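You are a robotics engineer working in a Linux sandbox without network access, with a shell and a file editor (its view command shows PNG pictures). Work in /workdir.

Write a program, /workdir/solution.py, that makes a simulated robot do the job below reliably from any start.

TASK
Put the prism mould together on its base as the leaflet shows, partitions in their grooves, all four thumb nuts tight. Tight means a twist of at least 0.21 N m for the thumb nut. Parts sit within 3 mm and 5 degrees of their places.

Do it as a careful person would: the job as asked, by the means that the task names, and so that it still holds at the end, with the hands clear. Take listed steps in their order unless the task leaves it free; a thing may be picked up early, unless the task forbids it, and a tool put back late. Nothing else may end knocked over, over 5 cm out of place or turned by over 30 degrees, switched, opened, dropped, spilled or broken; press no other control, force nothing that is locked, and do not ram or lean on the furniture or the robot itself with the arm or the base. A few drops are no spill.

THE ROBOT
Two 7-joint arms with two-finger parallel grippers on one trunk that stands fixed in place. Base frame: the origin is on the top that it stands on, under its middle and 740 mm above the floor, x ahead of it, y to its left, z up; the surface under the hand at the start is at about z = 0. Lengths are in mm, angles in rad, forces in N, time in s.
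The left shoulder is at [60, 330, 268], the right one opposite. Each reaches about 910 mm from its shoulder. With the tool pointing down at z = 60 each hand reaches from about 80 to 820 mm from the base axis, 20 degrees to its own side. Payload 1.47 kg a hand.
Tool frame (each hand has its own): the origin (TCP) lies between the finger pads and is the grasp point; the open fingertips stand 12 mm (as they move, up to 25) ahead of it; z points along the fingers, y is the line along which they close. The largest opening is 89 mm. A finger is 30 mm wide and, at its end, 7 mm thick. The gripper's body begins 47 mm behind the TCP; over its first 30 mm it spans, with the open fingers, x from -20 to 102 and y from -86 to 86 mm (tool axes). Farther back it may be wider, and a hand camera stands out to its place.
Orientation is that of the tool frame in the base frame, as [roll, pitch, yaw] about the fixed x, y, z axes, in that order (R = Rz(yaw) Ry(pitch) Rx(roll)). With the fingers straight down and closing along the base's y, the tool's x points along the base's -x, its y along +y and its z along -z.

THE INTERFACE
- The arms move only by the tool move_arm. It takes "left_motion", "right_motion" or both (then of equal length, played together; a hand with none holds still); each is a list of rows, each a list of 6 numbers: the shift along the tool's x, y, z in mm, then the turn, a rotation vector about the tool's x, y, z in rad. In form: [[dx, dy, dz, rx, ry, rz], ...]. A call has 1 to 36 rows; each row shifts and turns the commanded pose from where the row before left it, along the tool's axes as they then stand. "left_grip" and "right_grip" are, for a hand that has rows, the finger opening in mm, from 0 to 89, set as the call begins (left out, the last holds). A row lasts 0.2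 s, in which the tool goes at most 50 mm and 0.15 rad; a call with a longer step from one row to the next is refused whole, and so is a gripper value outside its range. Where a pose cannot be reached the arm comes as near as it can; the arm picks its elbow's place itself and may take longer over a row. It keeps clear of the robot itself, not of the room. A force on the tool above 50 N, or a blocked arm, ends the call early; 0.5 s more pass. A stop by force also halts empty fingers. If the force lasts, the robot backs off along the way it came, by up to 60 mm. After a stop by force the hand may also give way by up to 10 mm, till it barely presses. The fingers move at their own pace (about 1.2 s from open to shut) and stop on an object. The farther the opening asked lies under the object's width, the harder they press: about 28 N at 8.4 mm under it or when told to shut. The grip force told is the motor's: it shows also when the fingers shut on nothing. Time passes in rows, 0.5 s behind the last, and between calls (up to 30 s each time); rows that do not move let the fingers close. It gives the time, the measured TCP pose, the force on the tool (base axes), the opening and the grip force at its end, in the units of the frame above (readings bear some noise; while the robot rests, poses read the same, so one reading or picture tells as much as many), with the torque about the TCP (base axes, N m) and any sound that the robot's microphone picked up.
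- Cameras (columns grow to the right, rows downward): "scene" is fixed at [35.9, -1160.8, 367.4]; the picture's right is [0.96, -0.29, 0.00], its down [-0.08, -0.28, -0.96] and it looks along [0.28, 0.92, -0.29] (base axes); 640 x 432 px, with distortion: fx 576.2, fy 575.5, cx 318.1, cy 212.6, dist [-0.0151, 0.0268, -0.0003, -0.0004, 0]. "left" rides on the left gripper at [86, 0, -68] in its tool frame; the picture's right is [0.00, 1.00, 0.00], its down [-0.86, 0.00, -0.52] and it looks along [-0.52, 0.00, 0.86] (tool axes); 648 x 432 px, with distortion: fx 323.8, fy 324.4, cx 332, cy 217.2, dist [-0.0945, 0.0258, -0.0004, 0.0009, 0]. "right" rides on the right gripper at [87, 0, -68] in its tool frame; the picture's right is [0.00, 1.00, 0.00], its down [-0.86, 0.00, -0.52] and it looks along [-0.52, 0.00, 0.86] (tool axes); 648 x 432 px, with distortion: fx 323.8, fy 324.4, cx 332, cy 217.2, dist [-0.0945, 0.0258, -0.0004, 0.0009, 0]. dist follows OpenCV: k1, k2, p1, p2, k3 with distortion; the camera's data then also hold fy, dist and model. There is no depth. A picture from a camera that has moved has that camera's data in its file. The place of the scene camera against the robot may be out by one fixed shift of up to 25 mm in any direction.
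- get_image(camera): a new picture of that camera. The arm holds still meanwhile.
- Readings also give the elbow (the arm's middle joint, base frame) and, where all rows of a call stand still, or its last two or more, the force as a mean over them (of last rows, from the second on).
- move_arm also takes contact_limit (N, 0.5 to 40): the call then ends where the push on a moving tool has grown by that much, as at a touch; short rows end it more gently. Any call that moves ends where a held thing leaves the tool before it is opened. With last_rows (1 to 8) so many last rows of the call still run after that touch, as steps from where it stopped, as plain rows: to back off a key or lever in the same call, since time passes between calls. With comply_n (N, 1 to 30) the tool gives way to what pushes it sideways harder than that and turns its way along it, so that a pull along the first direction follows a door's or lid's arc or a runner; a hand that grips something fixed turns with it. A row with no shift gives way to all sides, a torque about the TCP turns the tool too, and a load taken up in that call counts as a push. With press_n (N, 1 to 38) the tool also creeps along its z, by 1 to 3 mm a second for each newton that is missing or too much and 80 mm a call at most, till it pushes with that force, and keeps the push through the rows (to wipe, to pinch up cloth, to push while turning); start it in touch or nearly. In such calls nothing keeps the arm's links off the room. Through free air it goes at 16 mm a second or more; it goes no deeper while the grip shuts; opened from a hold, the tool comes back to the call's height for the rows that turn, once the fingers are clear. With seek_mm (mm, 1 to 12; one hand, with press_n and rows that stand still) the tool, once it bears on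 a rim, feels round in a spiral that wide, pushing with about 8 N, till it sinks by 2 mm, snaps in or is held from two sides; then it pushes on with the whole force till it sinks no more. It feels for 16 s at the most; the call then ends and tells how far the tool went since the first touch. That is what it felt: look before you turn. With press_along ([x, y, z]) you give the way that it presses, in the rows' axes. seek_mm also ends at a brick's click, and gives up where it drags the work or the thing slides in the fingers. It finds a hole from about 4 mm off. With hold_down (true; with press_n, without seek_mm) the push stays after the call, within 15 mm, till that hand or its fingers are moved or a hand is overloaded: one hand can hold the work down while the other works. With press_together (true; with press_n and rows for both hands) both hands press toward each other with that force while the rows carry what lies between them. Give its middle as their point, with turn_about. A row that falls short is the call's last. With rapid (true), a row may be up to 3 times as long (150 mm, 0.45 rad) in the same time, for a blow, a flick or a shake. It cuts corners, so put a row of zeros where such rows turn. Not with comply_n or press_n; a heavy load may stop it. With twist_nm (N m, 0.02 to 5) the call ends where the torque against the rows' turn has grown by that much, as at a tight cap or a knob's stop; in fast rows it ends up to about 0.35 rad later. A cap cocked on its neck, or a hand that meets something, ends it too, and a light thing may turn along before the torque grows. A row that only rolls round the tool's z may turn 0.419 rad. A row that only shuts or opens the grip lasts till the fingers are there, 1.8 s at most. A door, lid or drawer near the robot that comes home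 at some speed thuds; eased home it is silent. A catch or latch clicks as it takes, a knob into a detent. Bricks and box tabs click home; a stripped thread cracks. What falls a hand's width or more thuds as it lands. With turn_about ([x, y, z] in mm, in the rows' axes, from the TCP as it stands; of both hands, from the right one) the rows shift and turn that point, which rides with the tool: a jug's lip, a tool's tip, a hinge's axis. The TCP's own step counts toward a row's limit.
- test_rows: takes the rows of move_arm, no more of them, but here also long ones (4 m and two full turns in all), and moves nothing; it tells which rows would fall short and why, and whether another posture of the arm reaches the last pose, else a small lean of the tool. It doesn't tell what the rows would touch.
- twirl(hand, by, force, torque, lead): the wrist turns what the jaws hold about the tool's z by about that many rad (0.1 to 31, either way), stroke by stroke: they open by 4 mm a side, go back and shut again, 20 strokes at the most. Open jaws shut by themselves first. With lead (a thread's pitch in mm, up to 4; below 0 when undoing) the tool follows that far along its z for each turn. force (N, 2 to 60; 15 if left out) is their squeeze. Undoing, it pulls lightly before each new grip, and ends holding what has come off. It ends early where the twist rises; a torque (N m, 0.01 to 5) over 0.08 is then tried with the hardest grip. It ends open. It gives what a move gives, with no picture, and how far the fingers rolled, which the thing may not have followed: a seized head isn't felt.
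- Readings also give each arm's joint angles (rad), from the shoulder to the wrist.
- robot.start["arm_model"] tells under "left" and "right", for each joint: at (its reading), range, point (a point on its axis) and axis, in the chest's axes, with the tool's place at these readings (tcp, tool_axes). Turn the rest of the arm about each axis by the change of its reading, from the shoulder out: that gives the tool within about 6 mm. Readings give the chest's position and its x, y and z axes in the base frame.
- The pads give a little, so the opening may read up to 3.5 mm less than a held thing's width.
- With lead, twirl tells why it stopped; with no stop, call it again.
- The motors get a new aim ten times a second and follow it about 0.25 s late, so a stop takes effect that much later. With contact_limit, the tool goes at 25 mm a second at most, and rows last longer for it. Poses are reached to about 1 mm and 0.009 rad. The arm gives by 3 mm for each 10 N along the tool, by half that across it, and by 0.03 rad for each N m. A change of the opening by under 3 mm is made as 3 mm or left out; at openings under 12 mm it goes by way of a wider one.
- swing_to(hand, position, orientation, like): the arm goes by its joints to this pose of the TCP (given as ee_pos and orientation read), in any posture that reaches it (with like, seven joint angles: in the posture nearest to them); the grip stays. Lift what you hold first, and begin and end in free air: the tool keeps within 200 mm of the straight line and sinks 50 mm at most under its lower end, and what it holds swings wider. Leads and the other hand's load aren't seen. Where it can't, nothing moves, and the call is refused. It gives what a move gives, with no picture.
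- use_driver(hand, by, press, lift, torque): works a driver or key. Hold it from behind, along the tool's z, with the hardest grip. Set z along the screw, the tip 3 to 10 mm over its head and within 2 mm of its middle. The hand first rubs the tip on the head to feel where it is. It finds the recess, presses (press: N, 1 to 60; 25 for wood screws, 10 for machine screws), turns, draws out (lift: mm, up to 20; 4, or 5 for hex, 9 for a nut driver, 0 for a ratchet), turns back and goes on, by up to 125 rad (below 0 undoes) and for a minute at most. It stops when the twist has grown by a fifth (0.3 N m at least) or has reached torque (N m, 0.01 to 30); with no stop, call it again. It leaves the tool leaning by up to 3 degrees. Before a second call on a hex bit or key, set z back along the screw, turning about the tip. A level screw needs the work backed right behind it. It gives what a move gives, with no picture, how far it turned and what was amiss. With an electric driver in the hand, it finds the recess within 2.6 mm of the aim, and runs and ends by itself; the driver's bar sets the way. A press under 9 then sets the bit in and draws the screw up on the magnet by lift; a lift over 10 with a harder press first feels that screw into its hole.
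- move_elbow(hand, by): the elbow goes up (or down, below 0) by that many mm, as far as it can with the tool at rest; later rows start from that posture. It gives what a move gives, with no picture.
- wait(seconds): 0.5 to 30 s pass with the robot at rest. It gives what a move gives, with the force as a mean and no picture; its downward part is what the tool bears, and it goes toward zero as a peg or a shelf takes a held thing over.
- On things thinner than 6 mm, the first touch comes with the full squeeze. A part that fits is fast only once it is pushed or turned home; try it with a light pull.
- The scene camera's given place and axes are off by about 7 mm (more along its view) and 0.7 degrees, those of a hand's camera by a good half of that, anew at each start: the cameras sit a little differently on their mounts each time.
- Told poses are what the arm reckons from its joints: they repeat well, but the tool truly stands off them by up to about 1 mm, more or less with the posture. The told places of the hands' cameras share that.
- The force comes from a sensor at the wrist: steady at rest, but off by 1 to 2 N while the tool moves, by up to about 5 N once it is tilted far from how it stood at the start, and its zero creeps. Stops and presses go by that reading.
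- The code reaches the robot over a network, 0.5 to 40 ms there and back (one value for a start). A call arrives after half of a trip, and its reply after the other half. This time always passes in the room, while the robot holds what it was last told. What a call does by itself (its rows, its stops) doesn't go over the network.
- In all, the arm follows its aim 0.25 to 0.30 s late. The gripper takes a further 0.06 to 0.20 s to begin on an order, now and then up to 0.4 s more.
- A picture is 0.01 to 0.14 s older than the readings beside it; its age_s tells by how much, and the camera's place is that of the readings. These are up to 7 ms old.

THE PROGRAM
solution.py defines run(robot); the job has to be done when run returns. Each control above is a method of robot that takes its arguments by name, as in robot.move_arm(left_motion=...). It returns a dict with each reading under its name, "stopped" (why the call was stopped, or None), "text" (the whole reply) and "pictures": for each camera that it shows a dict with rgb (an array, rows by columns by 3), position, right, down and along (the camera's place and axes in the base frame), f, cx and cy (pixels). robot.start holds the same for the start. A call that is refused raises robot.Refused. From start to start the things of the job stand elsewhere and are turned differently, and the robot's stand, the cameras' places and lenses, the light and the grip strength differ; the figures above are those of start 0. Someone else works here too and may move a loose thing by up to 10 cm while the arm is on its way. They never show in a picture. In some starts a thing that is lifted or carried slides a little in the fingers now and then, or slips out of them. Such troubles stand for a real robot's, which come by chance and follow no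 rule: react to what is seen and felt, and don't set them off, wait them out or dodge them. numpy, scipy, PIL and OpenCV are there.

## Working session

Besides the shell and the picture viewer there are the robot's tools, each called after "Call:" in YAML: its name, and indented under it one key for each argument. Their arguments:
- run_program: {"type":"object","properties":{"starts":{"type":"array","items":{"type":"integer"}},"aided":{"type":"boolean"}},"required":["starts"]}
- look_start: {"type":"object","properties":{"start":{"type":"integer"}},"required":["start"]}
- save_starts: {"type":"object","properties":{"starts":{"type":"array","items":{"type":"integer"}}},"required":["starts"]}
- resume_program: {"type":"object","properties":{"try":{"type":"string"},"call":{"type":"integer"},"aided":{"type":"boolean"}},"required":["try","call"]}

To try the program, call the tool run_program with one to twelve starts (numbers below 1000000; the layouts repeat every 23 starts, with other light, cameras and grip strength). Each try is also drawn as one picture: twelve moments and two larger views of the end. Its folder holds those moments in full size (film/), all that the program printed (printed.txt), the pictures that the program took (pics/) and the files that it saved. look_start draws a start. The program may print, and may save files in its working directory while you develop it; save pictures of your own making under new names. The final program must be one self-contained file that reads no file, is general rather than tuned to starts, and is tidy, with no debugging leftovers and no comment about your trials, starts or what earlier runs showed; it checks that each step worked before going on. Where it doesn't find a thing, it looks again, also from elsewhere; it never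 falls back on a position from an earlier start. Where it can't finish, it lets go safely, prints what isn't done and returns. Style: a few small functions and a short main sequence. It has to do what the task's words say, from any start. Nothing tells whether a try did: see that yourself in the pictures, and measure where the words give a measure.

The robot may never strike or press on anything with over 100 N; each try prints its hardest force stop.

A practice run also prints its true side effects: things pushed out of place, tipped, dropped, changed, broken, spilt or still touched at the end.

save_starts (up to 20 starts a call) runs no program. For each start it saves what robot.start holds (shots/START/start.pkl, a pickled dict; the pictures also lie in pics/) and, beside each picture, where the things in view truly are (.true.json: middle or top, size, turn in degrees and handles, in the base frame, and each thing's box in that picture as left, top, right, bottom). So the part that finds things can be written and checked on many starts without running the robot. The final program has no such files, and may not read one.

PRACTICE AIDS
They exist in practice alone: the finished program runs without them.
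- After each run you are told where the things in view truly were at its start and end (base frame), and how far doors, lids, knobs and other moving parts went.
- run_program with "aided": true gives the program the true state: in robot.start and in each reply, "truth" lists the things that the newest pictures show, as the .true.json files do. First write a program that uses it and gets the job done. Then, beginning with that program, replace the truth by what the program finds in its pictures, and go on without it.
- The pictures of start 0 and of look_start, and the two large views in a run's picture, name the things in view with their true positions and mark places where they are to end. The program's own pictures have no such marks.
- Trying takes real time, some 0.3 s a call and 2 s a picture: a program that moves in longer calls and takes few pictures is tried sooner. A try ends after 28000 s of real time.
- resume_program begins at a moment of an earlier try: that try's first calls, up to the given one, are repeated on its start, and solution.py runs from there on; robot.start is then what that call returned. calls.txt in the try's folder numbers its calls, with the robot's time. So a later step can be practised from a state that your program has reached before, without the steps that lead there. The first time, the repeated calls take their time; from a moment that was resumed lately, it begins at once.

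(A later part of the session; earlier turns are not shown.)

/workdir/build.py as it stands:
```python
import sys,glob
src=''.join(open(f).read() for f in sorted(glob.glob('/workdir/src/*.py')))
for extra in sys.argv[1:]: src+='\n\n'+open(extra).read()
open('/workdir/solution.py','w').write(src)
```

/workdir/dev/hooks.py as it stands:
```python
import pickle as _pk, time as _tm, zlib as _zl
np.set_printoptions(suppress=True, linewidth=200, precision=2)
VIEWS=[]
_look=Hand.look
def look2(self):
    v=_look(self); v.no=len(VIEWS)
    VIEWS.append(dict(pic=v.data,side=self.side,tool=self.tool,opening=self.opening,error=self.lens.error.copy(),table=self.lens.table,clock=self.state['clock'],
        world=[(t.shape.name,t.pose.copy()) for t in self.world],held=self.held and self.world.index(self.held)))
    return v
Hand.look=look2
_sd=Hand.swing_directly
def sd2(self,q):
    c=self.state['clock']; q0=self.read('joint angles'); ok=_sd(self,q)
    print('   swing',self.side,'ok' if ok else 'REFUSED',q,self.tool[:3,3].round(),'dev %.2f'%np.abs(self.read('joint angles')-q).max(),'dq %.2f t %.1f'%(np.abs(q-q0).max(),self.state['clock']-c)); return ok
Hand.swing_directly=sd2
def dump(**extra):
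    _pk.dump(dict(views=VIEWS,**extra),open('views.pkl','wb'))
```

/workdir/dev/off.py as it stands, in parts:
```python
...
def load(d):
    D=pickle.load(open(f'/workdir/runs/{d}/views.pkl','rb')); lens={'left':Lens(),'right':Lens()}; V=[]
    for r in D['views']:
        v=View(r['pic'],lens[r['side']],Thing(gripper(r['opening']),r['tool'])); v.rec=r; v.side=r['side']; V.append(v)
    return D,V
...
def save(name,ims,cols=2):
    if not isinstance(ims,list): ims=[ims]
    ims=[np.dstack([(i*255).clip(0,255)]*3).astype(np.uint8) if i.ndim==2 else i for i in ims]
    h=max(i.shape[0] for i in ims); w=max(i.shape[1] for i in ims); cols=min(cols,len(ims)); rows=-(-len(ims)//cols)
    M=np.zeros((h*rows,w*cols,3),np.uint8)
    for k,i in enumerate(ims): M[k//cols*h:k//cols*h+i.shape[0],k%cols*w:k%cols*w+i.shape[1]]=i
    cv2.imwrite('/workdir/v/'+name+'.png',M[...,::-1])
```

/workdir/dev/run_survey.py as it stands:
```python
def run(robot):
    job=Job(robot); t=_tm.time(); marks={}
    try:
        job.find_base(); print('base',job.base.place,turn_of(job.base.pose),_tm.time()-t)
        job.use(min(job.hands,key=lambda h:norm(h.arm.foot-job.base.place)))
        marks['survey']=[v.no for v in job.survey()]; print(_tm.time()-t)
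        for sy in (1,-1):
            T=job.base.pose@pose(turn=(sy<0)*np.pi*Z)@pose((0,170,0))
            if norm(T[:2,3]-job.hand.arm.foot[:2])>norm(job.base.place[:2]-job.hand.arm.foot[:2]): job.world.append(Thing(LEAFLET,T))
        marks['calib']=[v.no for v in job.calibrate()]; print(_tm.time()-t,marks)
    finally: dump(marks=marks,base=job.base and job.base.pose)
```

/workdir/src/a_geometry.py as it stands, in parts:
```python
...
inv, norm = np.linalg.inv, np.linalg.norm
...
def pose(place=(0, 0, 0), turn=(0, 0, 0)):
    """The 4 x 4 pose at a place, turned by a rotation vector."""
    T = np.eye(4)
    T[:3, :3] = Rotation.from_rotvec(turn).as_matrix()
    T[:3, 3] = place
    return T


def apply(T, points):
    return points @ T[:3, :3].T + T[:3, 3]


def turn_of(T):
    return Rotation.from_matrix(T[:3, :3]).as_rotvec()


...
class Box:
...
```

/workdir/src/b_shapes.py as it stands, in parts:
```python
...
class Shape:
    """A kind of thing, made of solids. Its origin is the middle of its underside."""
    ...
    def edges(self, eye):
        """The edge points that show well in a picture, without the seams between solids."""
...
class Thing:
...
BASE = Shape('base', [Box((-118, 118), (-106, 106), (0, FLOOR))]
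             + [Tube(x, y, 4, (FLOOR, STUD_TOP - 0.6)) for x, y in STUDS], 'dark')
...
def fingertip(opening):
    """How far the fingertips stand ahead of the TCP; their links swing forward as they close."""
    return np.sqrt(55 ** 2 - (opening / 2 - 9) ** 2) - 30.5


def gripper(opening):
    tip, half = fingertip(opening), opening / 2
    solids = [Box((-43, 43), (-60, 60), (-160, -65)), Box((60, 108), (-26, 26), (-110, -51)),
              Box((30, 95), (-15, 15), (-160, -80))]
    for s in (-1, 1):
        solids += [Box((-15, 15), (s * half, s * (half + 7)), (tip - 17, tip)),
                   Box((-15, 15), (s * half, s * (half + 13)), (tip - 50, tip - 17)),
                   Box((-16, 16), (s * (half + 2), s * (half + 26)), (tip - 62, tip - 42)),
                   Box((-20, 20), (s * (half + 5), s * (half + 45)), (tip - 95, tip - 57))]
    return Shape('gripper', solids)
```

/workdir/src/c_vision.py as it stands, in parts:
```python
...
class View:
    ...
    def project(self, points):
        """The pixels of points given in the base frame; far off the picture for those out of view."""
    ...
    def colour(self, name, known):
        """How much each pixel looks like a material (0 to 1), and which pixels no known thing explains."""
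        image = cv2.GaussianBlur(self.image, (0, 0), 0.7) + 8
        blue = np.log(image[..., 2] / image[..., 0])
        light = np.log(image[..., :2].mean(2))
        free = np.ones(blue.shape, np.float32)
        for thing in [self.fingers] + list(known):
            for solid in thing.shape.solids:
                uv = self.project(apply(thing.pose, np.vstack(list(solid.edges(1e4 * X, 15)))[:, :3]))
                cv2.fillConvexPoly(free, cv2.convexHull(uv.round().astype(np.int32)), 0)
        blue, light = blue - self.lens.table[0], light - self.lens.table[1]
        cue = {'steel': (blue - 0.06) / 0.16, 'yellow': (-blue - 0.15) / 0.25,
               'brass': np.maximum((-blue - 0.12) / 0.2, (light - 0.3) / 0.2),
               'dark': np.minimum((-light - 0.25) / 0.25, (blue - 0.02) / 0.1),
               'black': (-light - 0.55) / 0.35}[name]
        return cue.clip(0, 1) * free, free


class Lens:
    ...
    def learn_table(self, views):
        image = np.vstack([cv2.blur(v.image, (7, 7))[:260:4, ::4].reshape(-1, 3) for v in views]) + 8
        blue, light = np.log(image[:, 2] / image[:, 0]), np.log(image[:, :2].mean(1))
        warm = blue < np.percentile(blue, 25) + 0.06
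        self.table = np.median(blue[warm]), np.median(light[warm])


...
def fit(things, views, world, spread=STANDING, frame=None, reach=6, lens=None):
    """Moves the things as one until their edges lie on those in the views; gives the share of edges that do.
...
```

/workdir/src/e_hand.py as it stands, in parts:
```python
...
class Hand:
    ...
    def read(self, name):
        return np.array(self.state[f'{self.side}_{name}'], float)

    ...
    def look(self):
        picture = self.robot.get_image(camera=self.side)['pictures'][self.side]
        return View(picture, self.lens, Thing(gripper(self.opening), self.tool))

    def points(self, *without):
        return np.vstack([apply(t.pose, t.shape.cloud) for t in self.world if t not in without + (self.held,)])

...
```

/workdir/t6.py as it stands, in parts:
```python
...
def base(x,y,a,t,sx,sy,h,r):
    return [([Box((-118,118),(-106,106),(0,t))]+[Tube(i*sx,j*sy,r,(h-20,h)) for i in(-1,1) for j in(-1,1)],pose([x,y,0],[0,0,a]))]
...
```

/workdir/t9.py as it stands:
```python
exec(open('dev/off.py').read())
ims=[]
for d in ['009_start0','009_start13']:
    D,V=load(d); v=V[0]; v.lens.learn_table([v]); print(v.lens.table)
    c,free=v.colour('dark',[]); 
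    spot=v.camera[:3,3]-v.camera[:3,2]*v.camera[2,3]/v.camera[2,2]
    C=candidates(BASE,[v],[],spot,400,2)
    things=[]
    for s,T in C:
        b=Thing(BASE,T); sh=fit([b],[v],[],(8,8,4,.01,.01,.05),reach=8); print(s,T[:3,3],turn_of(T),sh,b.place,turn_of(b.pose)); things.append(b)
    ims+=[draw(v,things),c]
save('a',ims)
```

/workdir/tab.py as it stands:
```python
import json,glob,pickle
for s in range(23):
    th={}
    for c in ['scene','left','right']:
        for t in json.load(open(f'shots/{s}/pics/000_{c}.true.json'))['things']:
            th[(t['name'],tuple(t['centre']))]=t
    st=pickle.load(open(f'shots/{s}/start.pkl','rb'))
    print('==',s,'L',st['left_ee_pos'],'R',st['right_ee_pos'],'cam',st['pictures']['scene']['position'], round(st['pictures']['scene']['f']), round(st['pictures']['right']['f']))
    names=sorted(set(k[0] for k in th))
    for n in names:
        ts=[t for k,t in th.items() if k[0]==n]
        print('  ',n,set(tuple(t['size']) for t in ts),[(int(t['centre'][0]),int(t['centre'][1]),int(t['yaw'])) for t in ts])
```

View /workdir/v/a.png

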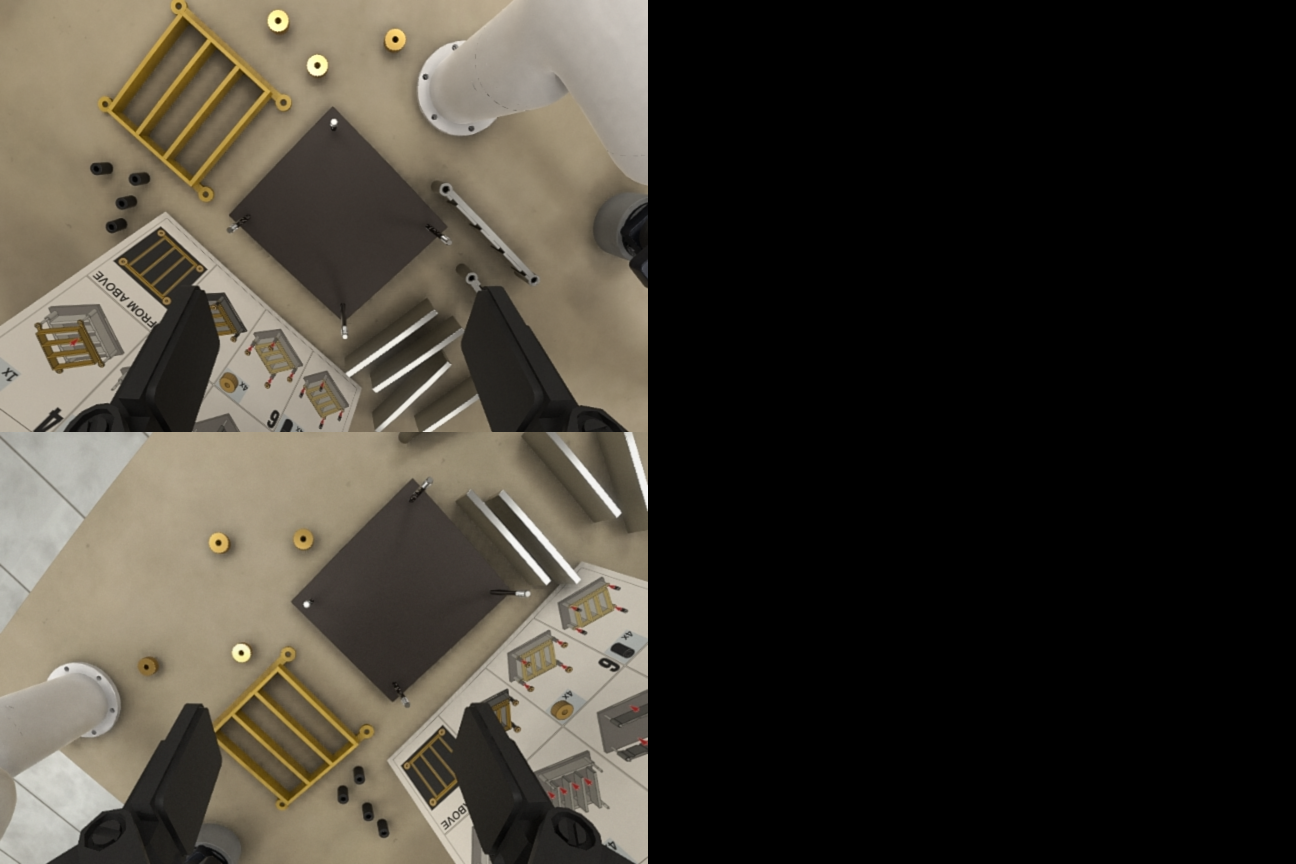

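```bash
cd /workdir && python3 - <<'EOF'
import re
p='src/b_shapes.py'; s=open(p).read()
old=s[s.index('def gripper(opening):'):]
new='''def fingers(opening):
    tip, half, solids = fingertip(opening), opening / 2, []
    for s in (-1, 1):
        solids += [Box((-15, 15), (s * half, s * (half + 7)), (tip - 17, tip)),
                   Box((-15, 15), (s * half, s * (half + 13)), (tip - 50, tip - 17)),
                   Box((-16, 16), (s * (half + 2), s * (half + 26)), (tip - 62, tip - 42)),
                   Box((-20, 20), (s * (half + 5), s * (half + 45)), (tip - 95, tip - 57))]
    return Shape('fingers', solids)


def gripper(opening):
    return Shape('gripper', fingers(opening).solids + [
        Box((-43, 43), (-60, 60), (-160, -65)), Box((60, 108), (-26, 26), (-110, -51)), Box((30, 95), (-15, 15), (-160, -80))])
'''
open(p,'w').write(s.replace(old,new))
p='src/e_hand.py'; s=open(p).read()
open(p,'w').write(s.replace("Thing(gripper(self.opening), self.tool)","Thing(fingers(self.opening), self.tool)"))
p='src/c_vision.py'; s=open(p).read()
s=s.replace('''                uv = self.project(apply(thing.pose, np.vstack(list(solid.edges(1e4 * X, 15)))[:, :3]))
                cv2.fillConvexPoly(free, cv2.convexHull(uv.round().astype(np.int32)), 0)
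''','''                points = apply(thing.pose, np.vstack(list(solid.edges(1e4 * X, 15)))[:, :3])
                uv = self.project(points[apply(inv(self.camera), points)[:, 2] > 20])
                if len(uv):
                    cv2.fillConvexPoly(free, cv2.convexHull(uv.round().astype(np.int32)), 0)
''')
open(p,'w').write(s)
EOF
sed -i 's/Thing(gripper(/Thing(fingers(/' dev/off.py && python3 t9.py
```

```text
(np.float32(-0.29432666), np.float32(4.9872046))
0.788698136806488 [ 308.85 -318.06    0.  ] [0.   0.   1.58] 0.84382385 [ 308.05 -318.53    3.97] [ 0.   -0.    1.57]
(np.float32(-0.2486067), np.float32(5.087282))
0.4956181049346924 [535.04  93.29   0.  ] [0.   0.   0.04] 0.781798 [532.84  91.3   -4.01] [-0.   -0.01  0.  ]
```

View /workdir/v/a.png

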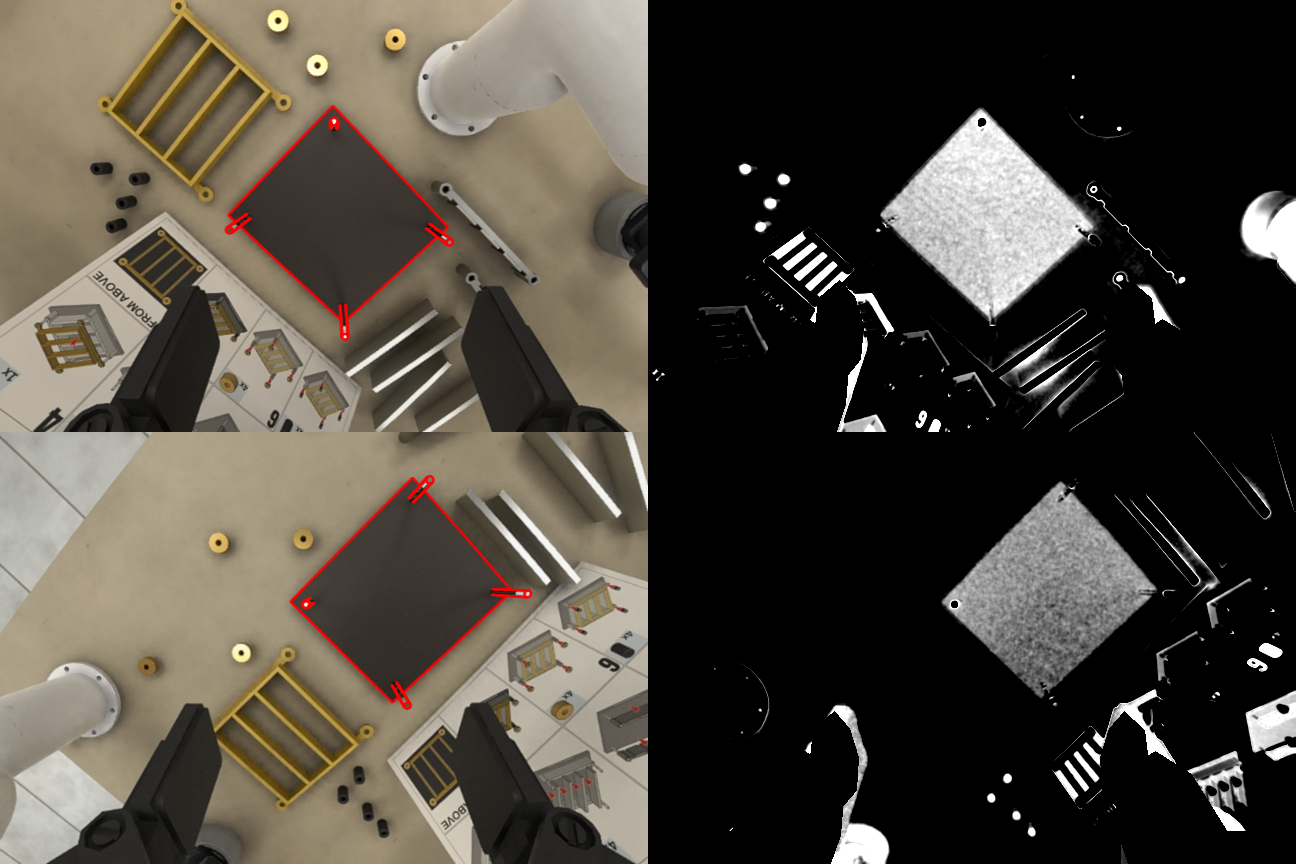

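```bash
cd /workdir && python3 - <<'EOF'
p='src/c_vision.py'; s=open(p).read()
s=s.replace("'dark': np.minimum((-light - 0.25) / 0.25, (blue - 0.02) / 0.1),","'dark': (-light - 0.25) / 0.25,")
open(p,'w').write(s)
p='dev/hooks.py'; s=open(p).read()
s=s.replace("print('   swing'","log('   swing'").replace("VIEWS=[]","VIEWS=[]\ndef log(*a):\n    with open('log.txt','a') as f: print(*a,file=f)")
open(p,'w').write(s)
EOF
python3 build.py dev/hooks.py dev/run_survey.py
```

```text
(no output)
```

Call:
run_program:
  starts: [0,13,5,11,17,20,8]

```text
start 0: the program ran to its end; ended at 43 s after 37 calls; force stops 0; side effects: none; picture: runs/010_start0/film.png
truly, at the start (base frame, mm): grooved end plate middle [171.0, -157.0, 20.0], turned -88.0 degrees; grooved end plate middle [244.0, -36.0, 20.0], turned 82.0 degrees; mould partition middle [380.0, 31.0, 20.0], turned -94.0 degrees; mould partition middle [425.0, -41.0, 20.0], turned -85.0 degrees; mould partition middle [373.0, -86.0, 20.0], turned -96.0 degrees; mould partition middle [383.0, -137.0, 20.0], turned -95.0 degrees; filling hopper middle [338.0, -582.0, 13.0], turned -88.0 degrees; spacer sleeve middle [469.0, -567.0, 13.0], turned -101.0 degrees; spacer sleeve middle [550.0, -549.0, 13.0], turned -77.0 degrees; spacer sleeve middle [499.0, -618.0, 13.0], turned -89.0 degrees; spacer sleeve middle [511.0, -559.0, 13.0], turned -96.0 degrees; thumb nut middle [86.0, -440.0, 8.0], turned -81.0 degrees; thumb nut middle [178.0, -566.0, 8.0], turned -58.0 degrees; thumb nut middle [182.0, -489.0, 8.0], turned -69.0 degrees; thumb nut middle [85.0, -597.0, 8.0], turned -112.0 degrees; leaflet middle [579.0, -300.0, 133.0], turned -90.0 degrees
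truly, at the end (base frame, mm): grooved end plate middle [171.0, -157.0, 20.0], turned -88.0 degrees; grooved end plate middle [244.0, -36.0, 20.0], turned 82.0 degrees; mould partition middle [380.0, 31.0, 20.0], turned -94.0 degrees; mould partition middle [425.0, -41.0, 20.0], turned -85.0 degrees; mould partition middle [373.0, -86.0, 20.0], turned -96.0 degrees; mould partition middle [383.0, -137.0, 20.0], turned -95.0 degrees; filling hopper middle [338.0, -582.0, 13.0], turned -88.0 degrees; spacer sleeve middle [469.0, -567.0, 13.0], turned -101.0 degrees; spacer sleeve middle [550.0, -549.0, 13.0], turned -77.0 degrees; spacer sleeve middle [499.0, -618.0, 13.0], turned -89.0 degrees; spacer sleeve middle [511.0, -559.0, 13.0], turned -96.0 degrees; thumb nut middle [86.0, -440.0, 8.0], turned -81.0 degrees; thumb nut middle [178.0, -566.0, 8.0], turned -58.0 degrees; thumb nut middle [182.0, -489.0, 8.0], turned -69.0 degrees; thumb nut middle [85.0, -597.0, 8.0], turned -112.0 degrees; mould base middle [310.0, -320.0, 51.0], turned -90.0 degrees
base [ 308.01 -318.29    4.13] [ 0.01 -0.    1.57] 7.576720952987671
27.777642965316772
43.489919662475586 {'survey': [1, 2, 3, 4, 5, 6], 'calib': [7, 8, 9, 10]}

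start 13: the program ran to its end; ended at 48 s after 35 calls; force stops 0; side effects: none; picture: runs/010_start13/film.png
truly, at the start (base frame, mm): grooved end plate middle [725.0, 323.0, 20.0], turned 160.0 degrees; grooved end plate middle [774.0, 214.0, 20.0], turned -17.0 degrees; mould partition middle [868.0, -5.0, 20.0], turned 162.0 degrees; mould partition middle [810.0, 49.0, 20.0], turned -178.0 degrees; mould partition middle [681.0, 49.0, 20.0], turned -179.0 degrees; mould partition middle [713.0, 19.0, 20.0], turned -178.0 degrees; filling hopper middle [255.0, 61.0, 13.0], turned 179.0 degrees; spacer sleeve middle [291.0, -69.0, 13.0], turned -178.0 degrees; spacer sleeve middle [254.0, -130.0, 13.0], turned 175.0 degrees; spacer sleeve middle [249.0, -172.0, 13.0], turned -149.0 degrees; spacer sleeve middle [248.0, -77.0, 13.0], turned 180.0 degrees; thumb nut middle [486.0, 242.0, 8.0], turned -174.0 degrees; thumb nut middle [400.0, 323.0, 8.0], turned 163.0 degrees; thumb nut middle [308.0, 196.0, 8.0], turned -154.0 degrees; thumb nut middle [188.0, 285.0, 8.0], turned 150.0 degrees; leaflet middle [553.0, -170.0, 133.0], turned -177.0 degrees
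truly, at the end (base frame, mm): grooved end plate middle [725.0, 323.0, 20.0], turned 160.0 degrees; grooved end plate middle [774.0, 214.0, 20.0], turned -17.0 degrees; mould partition middle [868.0, -5.0, 20.0], turned 162.0 degrees; mould partition middle [810.0, 49.0, 20.0], turned -178.0 degrees; mould partition middle [681.0, 49.0, 20.0], turned -179.0 degrees; mould partition middle [713.0, 19.0, 20.0], turned -178.0 degrees; filling hopper middle [255.0, 61.0, 13.0], turned 179.0 degrees; spacer sleeve middle [291.0, -69.0, 13.0], turned -178.0 degrees; spacer sleeve middle [254.0, -130.0, 13.0], turned 175.0 degrees; spacer sleeve middle [249.0, -172.0, 13.0], turned -149.0 degrees; spacer sleeve middle [248.0, -77.0, 13.0], turned 180.0 degrees; thumb nut middle [486.0, 242.0, 8.0], turned -174.0 degrees; thumb nut middle [400.0, 323.0, 8.0], turned 163.0 degrees; thumb nut middle [308.0, 196.0, 8.0], turned -154.0 degrees; thumb nut middle [188.0, 285.0, 8.0], turned 150.0 degrees; mould base middle [530.0, 90.0, 51.0], turned 180.0 degrees
base [532.74  91.18  -4.19] [-0. -0.  0.] 8.873772859573364
30.97253966331482
48.72370481491089 {'survey': [1, 2, 3, 4, 5], 'calib': [6, 7, 8, 9]}

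start 5: the program ran to its end; ended at 47 s after 36 calls; force stops 0; side effects: none; picture: runs/010_start5/film.png
truly, at the start (base frame, mm): grooved end plate middle [161.0, -52.0, 20.0], turned -89.0 degrees; grooved end plate middle [231.0, 1.0, 20.0], turned 77.0 degrees; mould partition middle [390.0, 72.0, 20.0], turned -90.0 degrees; mould partition middle [454.0, 27.0, 20.0], turned -93.0 degrees; mould partition middle [362.0, -15.0, 20.0], turned -83.0 degrees; mould partition middle [382.0, -64.0, 20.0], turned -95.0 degrees; filling hopper middle [332.0, -518.0, 13.0], turned -91.0 degrees; spacer sleeve middle [475.0, -503.0, 13.0], turned -93.0 degrees; spacer sleeve middle [467.0, -558.0, 13.0], turned -105.0 degrees; spacer sleeve middle [546.0, -593.0, 13.0], turned -64.0 degrees; spacer sleeve middle [567.0, -495.0, 13.0], turned -96.0 degrees; thumb nut middle [140.0, -432.0, 8.0], turned -98.0 degrees; thumb nut middle [160.0, -512.0, 8.0], turned -76.0 degrees; thumb nut middle [132.0, -583.0, 8.0], turned -97.0 degrees; thumb nut middle [68.0, -542.0, 8.0], turned -53.0 degrees; leaflet middle [579.0, -250.0, 133.0], turned -90.0 degrees
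truly, at the end (base frame, mm): grooved end plate middle [161.0, -52.0, 20.0], turned -89.0 degrees; grooved end plate middle [231.0, 1.0, 20.0], turned 77.0 degrees; mould partition middle [390.0, 72.0, 20.0], turned -90.0 degrees; mould partition middle [454.0, 27.0, 20.0], turned -93.0 degrees; mould partition middle [362.0, -15.0, 20.0], turned -83.0 degrees; mould partition middle [382.0, -64.0, 20.0], turned -95.0 degrees; filling hopper middle [332.0, -518.0, 13.0], turned -91.0 degrees; spacer sleeve middle [475.0, -503.0, 13.0], turned -93.0 degrees; spacer sleeve middle [467.0, -558.0, 13.0], turned -105.0 degrees; spacer sleeve middle [546.0, -593.0, 13.0], turned -64.0 degrees; spacer sleeve middle [567.0, -495.0, 13.0], turned -96.0 degrees; thumb nut middle [140.0, -432.0, 8.0], turned -98.0 degrees; thumb nut middle [160.0, -512.0, 8.0], turned -76.0 degrees; thumb nut middle [132.0, -583.0, 8.0], turned -97.0 degrees; thumb nut middle [68.0, -542.0, 8.0], turned -53.0 degrees; mould base middle [310.0, -270.0, 51.0], turned -90.0 degrees
base [ 305.31 -274.98    8.25] [0.   0.01 1.57] 8.037678241729736
29.091134548187256
45.175758600234985 {'survey': [1, 2, 3, 4, 5, 6], 'calib': [7, 8, 9, 10]}

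start 11: the program ran to its end; ended at 44 s after 38 calls; force stops 0; side effects: none; picture: runs/010_start11/film.png
truly, at the start (base frame, mm): grooved end plate middle [163.0, -89.0, 20.0], turned -93.0 degrees; grooved end plate middle [218.0, -71.0, 20.0], turned 88.0 degrees; mould partition middle [336.0, -42.0, 20.0], turned -98.0 degrees; mould partition middle [431.0, -89.0, 20.0], turned -86.0 degrees; mould partition middle [358.0, -137.0, 20.0], turned -85.0 degrees; mould partition middle [365.0, -212.0, 20.0], turned -93.0 degrees; filling hopper middle [339.0, -681.0, 13.0], turned -92.0 degrees; spacer sleeve middle [468.0, -597.0, 13.0], turned -120.0 degrees; spacer sleeve middle [555.0, -608.0, 13.0], turned -103.0 degrees; spacer sleeve middle [604.0, -666.0, 13.0], turned -94.0 degrees; spacer sleeve middle [492.0, -677.0, 13.0], turned -107.0 degrees; thumb nut middle [64.0, -435.0, 8.0], turned -89.0 degrees; thumb nut middle [144.0, -612.0, 8.0], turned -123.0 degrees; thumb nut middle [163.0, -671.0, 8.0], turned -72.0 degrees; thumb nut middle [169.0, -758.0, 8.0], turned -72.0 degrees; leaflet middle [565.0, -330.0, 133.0], turned -91.0 degrees
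truly, at the end (base frame, mm): grooved end plate middle [163.0, -89.0, 20.0], turned -93.0 degrees; grooved end plate middle [218.0, -71.0, 20.0], turned 88.0 degrees; mould partition middle [336.0, -42.0, 20.0], turned -98.0 degrees; mould partition middle [431.0, -89.0, 20.0], turned -86.0 degrees; mould partition middle [358.0, -137.0, 20.0], turned -85.0 degrees; mould partition middle [365.0, -212.0, 20.0], turned -93.0 degrees; filling hopper middle [339.0, -681.0, 13.0], turned -92.0 degrees; spacer sleeve middle [468.0, -597.0, 13.0], turned -120.0 degrees; spacer sleeve middle [555.0, -608.0, 13.0], turned -103.0 degrees; spacer sleeve middle [604.0, -666.0, 13.0], turned -94.0 degrees; spacer sleeve middle [492.0, -677.0, 13.0], turned -107.0 degrees; thumb nut middle [64.0, -435.0, 8.0], turned -89.0 degrees; thumb nut middle [144.0, -612.0, 8.0], turned -123.0 degrees; thumb nut middle [163.0, -671.0, 8.0], turned -72.0 degrees; thumb nut middle [169.0, -758.0, 8.0], turned -72.0 degrees; mould base middle [310.0, -370.0, 51.0], turned -90.0 degrees
base [ 315.29 -370.99    3.18] [ 0.   -0.01  1.57] 8.038796424865723
30.679776430130005
44.37380337715149 {'survey': [1, 2, 3, 4, 5, 6], 'calib': [7, 8, 9, 10]}

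start 17: the program ran to its end; ended at 41 s after 37 calls; force stops 0; side effects: none; picture: runs/010_start17/film.png
truly, at the start (base frame, mm): mould partition middle [431.0, -7.0, 20.0], turned -113.0 degrees; mould partition middle [428.0, -85.0, 20.0], turned -80.0 degrees; mould partition middle [349.0, -139.0, 20.0], turned -90.0 degrees; mould partition middle [354.0, -202.0, 20.0], turned -88.0 degrees; filling hopper middle [324.0, -640.0, 13.0], turned -98.0 degrees; spacer sleeve middle [465.0, -621.0, 13.0], turned -85.0 degrees; spacer sleeve middle [565.0, -594.0, 13.0], turned -86.0 degrees; spacer sleeve middle [524.0, -702.0, 13.0], turned -82.0 degrees; spacer sleeve middle [521.0, -645.0, 13.0], turned -107.0 degrees; thumb nut middle [84.0, -419.0, 8.0], turned -113.0 degrees; thumb nut middle [178.0, -576.0, 8.0], turned -98.0 degrees; thumb nut middle [62.0, -628.0, 8.0], turned -102.0 degrees; thumb nut middle [178.0, -767.0, 8.0], turned -124.0 degrees; tie bolt middle [480.0, 293.0, 98.0], turned -90.0 degrees; tie bolt middle [420.0, 293.0, 98.0], turned -90.0 degrees; tie bolt middle [360.0, 293.0, 98.0], turned -90.0 degrees
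truly, at the end (base frame, mm): grooved end plate middle [164.0, -134.0, 20.0], turned -86.0 degrees; grooved end plate middle [217.0, -107.0, 20.0], turned 92.0 degrees; mould partition middle [431.0, -7.0, 20.0], turned -113.0 degrees; mould partition middle [428.0, -85.0, 20.0], turned -80.0 degrees; mould partition middle [349.0, -139.0, 20.0], turned -90.0 degrees; mould partition middle [354.0, -202.0, 20.0], turned -88.0 degrees; filling hopper middle [324.0, -640.0, 13.0], turned -98.0 degrees; spacer sleeve middle [465.0, -621.0, 13.0], turned -85.0 degrees; spacer sleeve middle [565.0, -594.0, 13.0], turned -86.0 degrees; spacer sleeve middle [524.0, -702.0, 13.0], turned -82.0 degrees; spacer sleeve middle [521.0, -645.0, 13.0], turned -107.0 degrees; thumb nut middle [84.0, -419.0, 8.0], turned -113.0 degrees; thumb nut middle [178.0, -576.0, 8.0], turned -98.0 degrees; thumb nut middle [62.0, -628.0, 8.0], turned -102.0 degrees; thumb nut middle [178.0, -767.0, 8.0], turned -124.0 degrees; mould base middle [310.0, -370.0, 51.0], turned -90.0 degrees
base [ 308.31 -368.     -1.96] [ 0.01 -0.    1.57] 8.080906391143799
27.82732582092285
41.558679819107056 {'survey': [1, 2, 3, 4, 5, 6], 'calib': [7, 8, 9, 10]}

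start 20: the program ran to its end; ended at 43 s after 37 calls; force stops 0; side effects: none; picture: runs/010_start20/film.png
truly, at the start (base frame, mm): grooved end plate middle [156.0, -107.0, 20.0], turned -79.0 degrees; grooved end plate middle [241.0, -88.0, 20.0], turned 96.0 degrees; mould partition middle [394.0, 11.0, 20.0], turned -128.0 degrees; mould partition middle [407.0, -82.0, 20.0], turned -100.0 degrees; mould partition middle [379.0, -219.0, 20.0], turned -90.0 degrees; mould partition middle [364.0, -159.0, 20.0], turned -73.0 degrees; filling hopper middle [321.0, -648.0, 13.0], turned -95.0 degrees; spacer sleeve middle [472.0, -614.0, 13.0], turned -80.0 degrees; spacer sleeve middle [530.0, -641.0, 13.0], turned -100.0 degrees; spacer sleeve middle [492.0, -721.0, 13.0], turned -65.0 degrees; spacer sleeve middle [476.0, -657.0, 13.0], turned -82.0 degrees; thumb nut middle [86.0, -451.0, 8.0], turned -84.0 degrees; thumb nut middle [138.0, -540.0, 8.0], turned -111.0 degrees; thumb nut middle [71.0, -636.0, 8.0], turned -56.0 degrees; thumb nut middle [177.0, -629.0, 8.0], turned -66.0 degrees; tie bolt middle [420.0, 293.0, 98.0], turned -90.0 degrees
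truly, at the end (base frame, mm): grooved end plate middle [156.0, -107.0, 20.0], turned -79.0 degrees; grooved end plate middle [241.0, -88.0, 20.0], turned 96.0 degrees; mould partition middle [394.0, 11.0, 20.0], turned -128.0 degrees; mould partition middle [407.0, -82.0, 20.0], turned -100.0 degrees; mould partition middle [379.0, -219.0, 20.0], turned -90.0 degrees; mould partition middle [364.0, -159.0, 20.0], turned -73.0 degrees; filling hopper middle [321.0, -648.0, 13.0], turned -95.0 degrees; spacer sleeve middle [472.0, -614.0, 13.0], turned -80.0 degrees; spacer sleeve middle [530.0, -641.0, 13.0], turned -100.0 degrees; spacer sleeve middle [492.0, -721.0, 13.0], turned -65.0 degrees; spacer sleeve middle [476.0, -657.0, 13.0], turned -82.0 degrees; thumb nut middle [86.0, -451.0, 8.0], turned -84.0 degrees; thumb nut middle [138.0, -540.0, 8.0], turned -111.0 degrees; thumb nut middle [71.0, -636.0, 8.0], turned -56.0 degrees; thumb nut middle [177.0, -629.0, 8.0], turned -66.0 degrees; mould base middle [310.0, -370.0, 51.0], turned -90.0 degrees
base [ 311.41 -372.09   -1.22] [ 0.01 -0.    1.57] 7.74154806137085
29.7721266746521
43.31643271446228 {'survey': [1, 2, 3, 4, 5, 6], 'calib': [7, 8, 9, 10]}

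start 8: the program ran to its end; ended at 43 s after 37 calls; force stops 0; side effects: none; picture: runs/010_start8/film.png
truly, at the start (base frame, mm): grooved end plate middle [119.0, -112.0, 20.0], turned -110.0 degrees; grooved end plate middle [253.0, -61.0, 20.0], turned 86.0 degrees; mould partition middle [368.0, -10.0, 20.0], turned -73.0 degrees; mould partition middle [479.0, -86.0, 20.0], turned -98.0 degrees; mould partition middle [368.0, -135.0, 20.0], turned -90.0 degrees; mould partition middle [376.0, -184.0, 20.0], turned -96.0 degrees; filling hopper middle [315.0, -623.0, 13.0], turned -88.0 degrees; spacer sleeve middle [449.0, -609.0, 13.0], turned -96.0 degrees; spacer sleeve middle [589.0, -612.0, 13.0], turned -81.0 degrees; spacer sleeve middle [504.0, -722.0, 13.0], turned -95.0 degrees; spacer sleeve middle [461.0, -664.0, 13.0], turned -112.0 degrees; thumb nut middle [146.0, -489.0, 8.0], turned -96.0 degrees; thumb nut middle [79.0, -550.0, 8.0], turned -63.0 degrees; thumb nut middle [153.0, -622.0, 8.0], turned -123.0 degrees; thumb nut middle [87.0, -727.0, 8.0], turned -62.0 degrees; tie bolt middle [360.0, 293.0, 98.0], turned -90.0 degrees
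truly, at the end (base frame, mm): grooved end plate middle [119.0, -112.0, 20.0], turned -110.0 degrees; grooved end plate middle [253.0, -61.0, 20.0], turned 86.0 degrees; mould partition middle [368.0, -10.0, 20.0], turned -73.0 degrees; mould partition middle [479.0, -86.0, 20.0], turned -98.0 degrees; mould partition middle [368.0, -135.0, 20.0], turned -90.0 degrees; mould partition middle [376.0, -184.0, 20.0], turned -96.0 degrees; filling hopper middle [315.0, -623.0, 13.0], turned -88.0 degrees; spacer sleeve middle [449.0, -609.0, 13.0], turned -96.0 degrees; spacer sleeve middle [589.0, -612.0, 13.0], turned -81.0 degrees; spacer sleeve middle [504.0, -722.0, 13.0], turned -95.0 degrees; spacer sleeve middle [461.0, -664.0, 13.0], turned -112.0 degrees; thumb nut middle [146.0, -489.0, 8.0], turned -96.0 degrees; thumb nut middle [79.0, -550.0, 8.0], turned -63.0 degrees; thumb nut middle [153.0, -622.0, 8.0], turned -123.0 degrees; thumb nut middle [87.0, -727.0, 8.0], turned -62.0 degrees; mould base middle [310.0, -370.0, 51.0], turned -90.0 degrees
base [ 313.97 -371.07    2.35] [ 0.   -0.    1.57] 7.815030097961426
29.55330228805542
43.96201801300049 {'survey': [1, 2, 3, 4, 5, 6], 'calib': [7, 8, 9, 10]}
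```

```bash
cd /workdir && cat > t9.py <<'EOF'
exec(open('dev/off.py').read())
D,V=load(sys.argv[1])
save('a',[cv2.resize(v.data['rgb'],None,fx=.72,fy=.72,interpolation=cv2.INTER_AREA) for v in V],3)
EOF
python3 t9.py 010_start17; python3 tab.py | head -30; ls runs/010_start17
```

```text
== 0 L [462.6, -16.4, 343.2] R [67.9, -730.4, 325.2] cam [   35.9 -1160.8   367.4] 576 324
   filling hopper {(214.0, 194.0, 25.0)} [(338, -582, -88)]
   grooved end plate {(210.0, 18.0, 40.0)} [(171, -157, -88), (244, -36, 82)]
   leaflet {(420.0, 193.0, 265.0)} [(579, -300, -90)]
   mould partition {(10.0, 166.0, 40.0)} [(380, 31, -94), (425, -41, -85), (373, -86, -96), (383, -137, -95)]
   spacer sleeve {(18.0, 18.0, 26.0)} [(469, -567, -101), (550, -549, -77), (499, -618, -89), (511, -559, -96)]
   thumb nut {(28.0, 28.0, 16.0)} [(86, -440, -81), (178, -566, -58), (182, -489, -69), (85, -597, -112)]
== 1 L [459.7, -54.5, 220.2] R [68.4, -730.1, 349.8] cam [ -117.7 -1316.8   966.9] 576 324
   filling hopper {(214.0, 194.0, 25.0)} [(324, -665, -95)]
   grooved end plate {(210.0, 18.0, 40.0)} [(206, -109, 65)]
   leaflet {(420.0, 193.0, 265.0)} [(579, -350, -90)]
   mould partition {(10.0, 166.0, 40.0)} [(360, -14, -94), (372, -85, -100), (381, -141, -89), (376, -184, -92)]
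   spacer sleeve {(18.0, 18.0, 26.0)} [(481, -607, -87), (506, -682, -95), (481, -749, -90), (539, -596, -65)]
   thumb nut {(28.0, 28.0, 16.0)} [(137, -503, -127), (79, -515, -121), (175, -665, -111), (70, -625, -118)]
   tie bolt {(28.0, 28.0, 176.0)} [(480, 293, -90)]
== 2 L [455.8, -79.8, 260.5] R [68.8, -730.5, 282.0] cam [-212.2 -493.7 1340.7] 576 324
   filling hopper {(214.0, 194.0, 25.0)} [(334, -591, -85)]
   grooved end plate {(210.0, 18.0, 40.0)} [(176, -68, -88), (226, -47, 86)]
   leaflet {(420.0, 193.0, 265.0)} [(568, -267, -91)]
   mould partition {(10.0, 166.0, 40.0)} [(399, 56, -99), (392, -26, -86), (349, -102, -87), (369, -159, -97)]
   spacer sleeve {(18.0, 18.0, 26.0)} [(483, -507, -97), (521, -519, -96), (504, -676, -117), (531, -588, -71)]
   thumb nut {(28.0, 28.0, 16.0)} [(165, -450, -104), (120, -548, -107), (184, -628, -90), (151, -709, -95)]
== 3 L [463.0, -17.9, 243.7] R [68.2, -730.4, 258.6] cam [ -183.4 -1329.7   867.5] 576 324
   filling hopper {(214.0, 194.0, 25.0)} [(329, -618, -94)]
   grooved end plate {(210.0, 18.0, 40.0)} [(137, -144, -73), (218, -70, 89)]
   mould partition {(10.0, 166.0, 40.0)} [(341, -33, -91), (413, -82, -82), (331, -146, -97), (361, -201, -77)]
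   spacer sleeve {(18.0, 18.0, 26.0)} [(465, -590, -78), (600, -605, -116), (570, -680, -111), (530, -656, -75)]
   thumb nut {(28.0, 28.0, 16.0)} [(174, -535, -82), (103, -533, -73), (89, -639, -83), (145, -749, -89)]
   tie bolt {(28.0, 28.0, 176.0)} [(480, 293, -90)]
== 4 L [462.1, -19.8, 266.9] R [68.4, -730.3, 323.7] cam [-266.9  287.5  634.5] 548 324
calls.txt
film
film.png
log.txt
pics
printed.txt
solution.py
views.pkl
```

View /workdir/v/a.png

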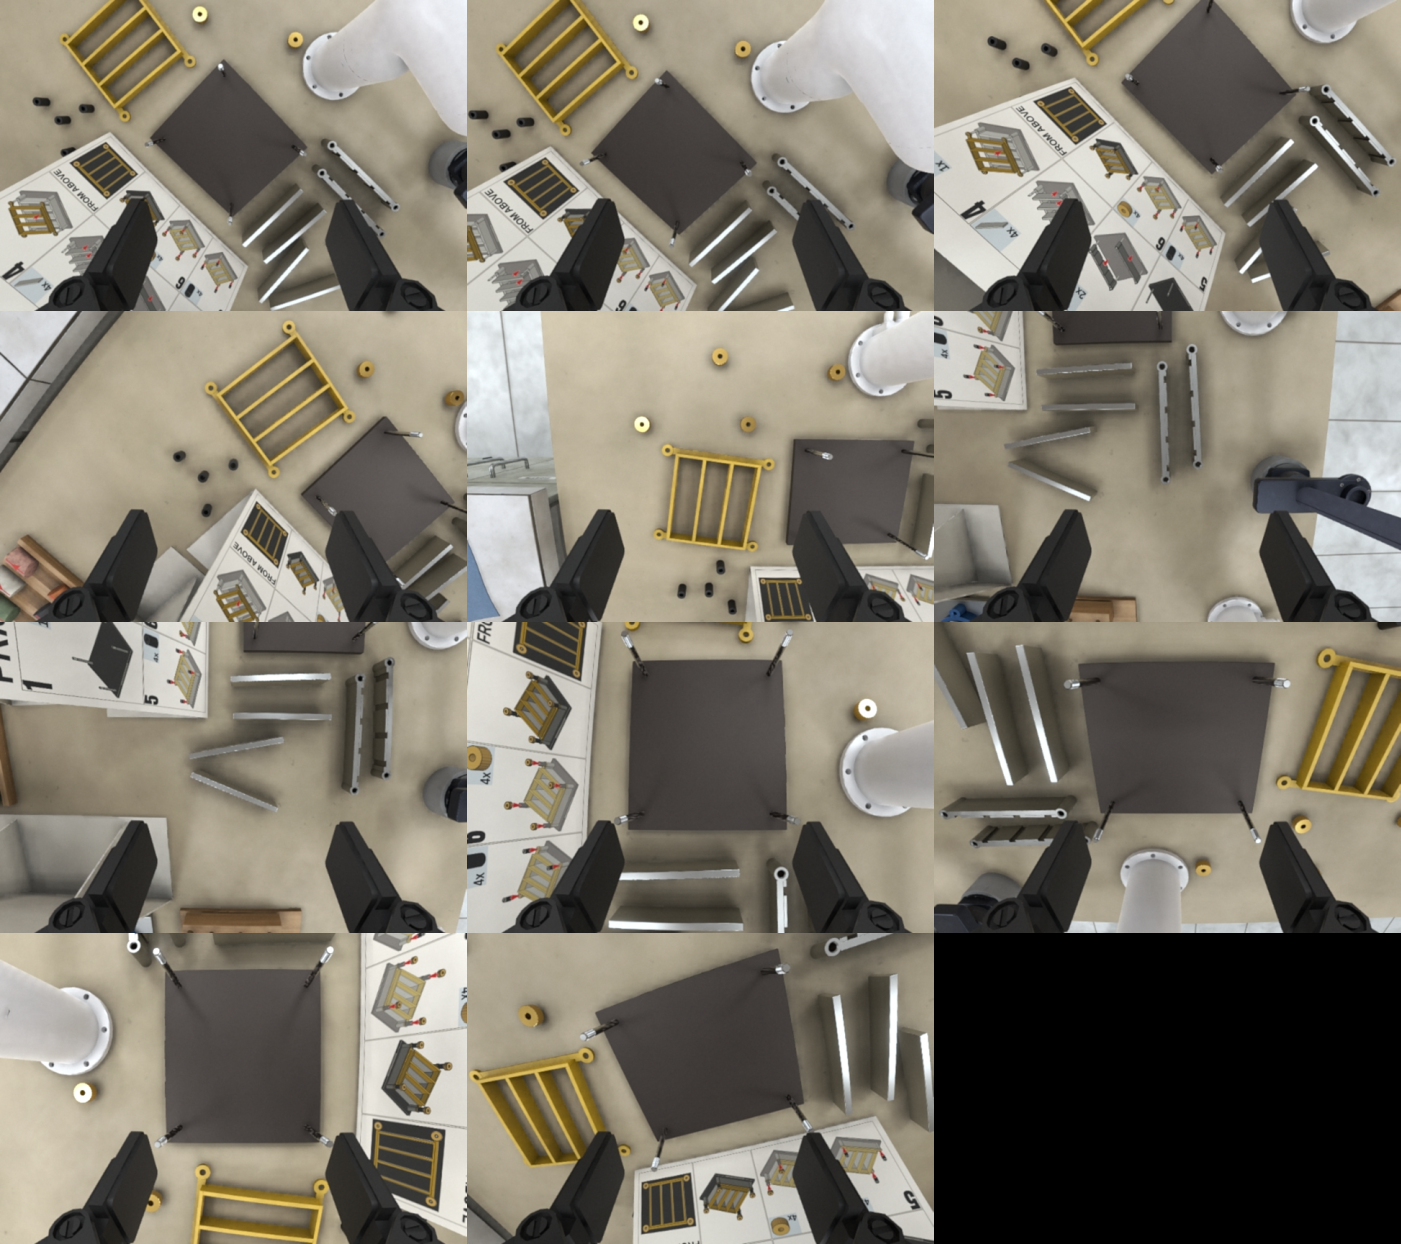

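```bash
cd /workdir && cat >> dev/off.py <<'EOF'
def truth(start):
    out={}
    for f in glob.glob(f'/workdir/shots/{start%23}/pics/*.true.json'):
        J=json.load(open(f)); J=J['things'] if isinstance(J,dict) else J
        for t in J: out[(t['name'],tuple(np.round(t.get('middle',t.get('center',t.get('top'))))))]=t
    return list(out.values())
EOF
cat tab.py; cat > t9.py <<'EOF'
exec(open('dev/off.py').read())
for s in (0,13,5,11,17,20,8):
    D,V=load(f'010_start{s}'); lens=V[-1].lens; base=Thing(BASE,D['base']); t=time.time()
    lens.learn_table(V)
    # level
    base.pose=pose(base.place*(1,1,0),turn_of(base.pose)*Z)
    sh=[]
    for reach in (10,4):
        sh.append(fit([base],V,[base],(8,8,1,.001,.001,.05),reach=reach,lens=lens))
    print(s,np.round(sh,2),base.place,turn_of(base.pose)*1000,lens.error[:3,3],turn_of(lens.error)*1000,'%.1f'%(time.time()-t))
    for v in V:
        b=Thing(BASE,base.pose.copy()); x=fit([b],[v],[b],(3,3,.01,.0001,.0001,.02),reach=3); d=inv(base.pose)@b.pose
        if x: print('   %.2f'%x,d[:2,3],'%.1f'%(turn_of(d)[2]*1000),end=';')
    print()
EOF
python3 t9.py
```

```text
import json,glob,pickle
for s in range(23):
    th={}
    for c in ['scene','left','right']:
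        for t in json.load(open(f'shots/{s}/pics/000_{c}.true.json'))['things']:
            th[(t['name'],tuple(t['centre']))]=t
    st=pickle.load(open(f'shots/{s}/start.pkl','rb'))
    print('==',s,'L',st['left_ee_pos'],'R',st['right_ee_pos'],'cam',st['pictures']['scene']['position'], round(st['pictures']['scene']['f']), round(st['pictures']['right']['f']))
    names=sorted(set(k[0] for k in th))
    for n in names:
        ts=[t for k,t in th.items() if k[0]==n]
        print('  ',n,set(tuple(t['size']) for t in ts),[(int(t['centre'][0]),int(t['centre'][1]),int(t['yaw'])) for t in ts])
0 [0.83 0.83] [ 309.84 -320.52    1.39] [   0.55    1.89 1569.24] [-0.73 -2.1   2.6 ] [-2.18 -4.22 -1.59] 0.4
   0.81 [-0.03  0.32] -0.3;   0.82 [-0.64 -0.2 ] -0.6;   0.86 [-0.27 -0.54] -1.1;   0.89 [ 0.22 -0.05] 2.6;   0.88 [0.13 0.29] -0.0;   0.87 [-0.59  0.27] -0.4;   0.88 [ 0.09 -0.46] 0.8;   0.85 [ 0.08 -0.22] 0.5;   0.80 [0.21 0.16] -0.1;   0.79 [-0.15  0.1 ] -0.7;   0.81 [0.13 0.1 ] 1.3;
13 [0.8 0.8] [529.55  89.44   1.29] [ 0.62 -0.7  -1.41] [-1.27  2.13 -4.18] [-4.07  0.08  2.23] 0.4
   0.79 [0.   0.18] 1.1;   0.78 [0.25 0.09] 0.1;   0.76 [-0.21 -0.4 ] -0.8;   0.81 [0.3  0.13] 2.1;   0.80 [ 0.78 -0.15] 1.1;   0.88 [-0.09  0.04] -1.4;   0.76 [0.02 0.06] 0.7;   0.84 [0.08 0.02] -0.4;   0.81 [ 0.02 -0.22] -0.6;   0.78 [-0.27  0.06] -0.3;
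5 [0.8 0.8] [ 309.5  -269.96    2.5 ] [   1.29   -0.64 1571.66] [1.61 1.05 7.67] [-9.58 -2.75 -7.89] 0.4
   0.82 [-0.07  0.02] 0.7;   0.79 [-0.47  0.36] -0.6;   0.80 [-0.09 -0.16] -1.4;   0.85 [ 0.66 -0.26] 1.8;   0.84 [0.34 0.48] 0.1;   0.71 [2.96 0.1 ] 0.3;   0.92 [-0.39  0.16] -0.6;   0.85 [ 0.02 -0.16] 0.6;   0.81 [-0.04  0.13] -0.2;   0.75 [ 0.2  -0.05] -0.6;   0.73 [ 0.15 -0.03] -0.5;
11 [0.77 0.77] [ 309.75 -370.09    1.55] [   1.38   -1.13 1571.8 ] [ 2.55 -1.21  1.25] [5.39 4.07 0.81] 0.4
   0.78 [-0.13  0.14] 0.0;   0.77 [ 0.27 -0.02] -0.5;   0.77 [-0.09 -0.21] -1.4;   0.59 [-3.41 -0.33] -0.1;   0.74 [-3.43  0.26] 1.3;   0.85 [-0.04 -0.08] 2.8;   0.73 [-0.63 -0.36] 0.5;   0.74 [0.17 0.16] 1.5;   0.71 [0.1  0.08] -0.5;   0.77 [ 0.09 -0.25] 0.2;   0.79 [-0.22  0.09] -1.0;
17 [0.81 0.82] [ 309.9  -369.57    1.44] [   1.87   -0.19 1571.48] [ 1.88  1.42 -2.61] [ 1.92 -8.67 -5.  ] 0.4
   0.79 [-0.05 -0.11] 0.5;   0.80 [ 0.02 -0.1 ] 0.1;   0.79 [-0.06 -0.22] -0.1;   0.84 [ 0.38 -0.06] 2.9;   0.81 [-0.01  0.2 ] 0.2;   0.65 [ 1.2  -1.59] 21.0;   0.83 [-0.45  0.81] -1.1;   0.80 [0.03 0.41] -0.4;   0.79 [ 0.02 -0.01] -0.5;   0.81 [0.08 0.02] -0.6;   0.85 [-0.04  0.01] -1.1;
20 [0.75 0.76] [ 309.66 -369.25    2.4 ] [   5.52   -1.2  1571.55] [ 3.17 -0.15 -2.09] [-3.5  -0.14 -2.28] 0.4
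   0.75 [ 0.39 -0.2 ] 1.4;   0.78 [ 0.68 -0.22] -0.1;   0.77 [-0.43 -0.21] -0.5;   0.82 [-0.2  -0.16] 2.3;   0.72 [-2.99  0.32] 1.7;   0.65 [1.23 3.02] -21.7;   0.84 [-1.25  0.07] 2.6;   0.71 [-0.1   0.66] -1.6;   0.76 [0.6  0.08] -0.6;   0.77 [-0.03 -0.43] -0.7;   0.79 [-0.06  0.2 ] -1.3;
8 [0.79 0.79] [ 310.93 -369.75    1.41] [   1.3    -2.59 1570.12] [ 3.18 -1.27  1.34] [ 0.32 -1.02  0.44] 0.4
   0.78 [-0.23 -0.18] 0.4;   0.82 [ 0.   -0.19] 0.5;   0.76 [-0.05 -0.35] -1.0;   0.87 [-0.34  0.24] 3.1;   0.84 [ 0.29 -0.18] 1.7;   0.63 [ 2.09 -1.95] 26.2;   0.73 [-0.25  0.31] -0.6;   0.75 [0.05 0.07] -0.4;   0.77 [-0.1   0.14] -0.2;   0.77 [0.07 0.02] -0.8;   0.83 [0.19 0.1 ] -0.9;
```

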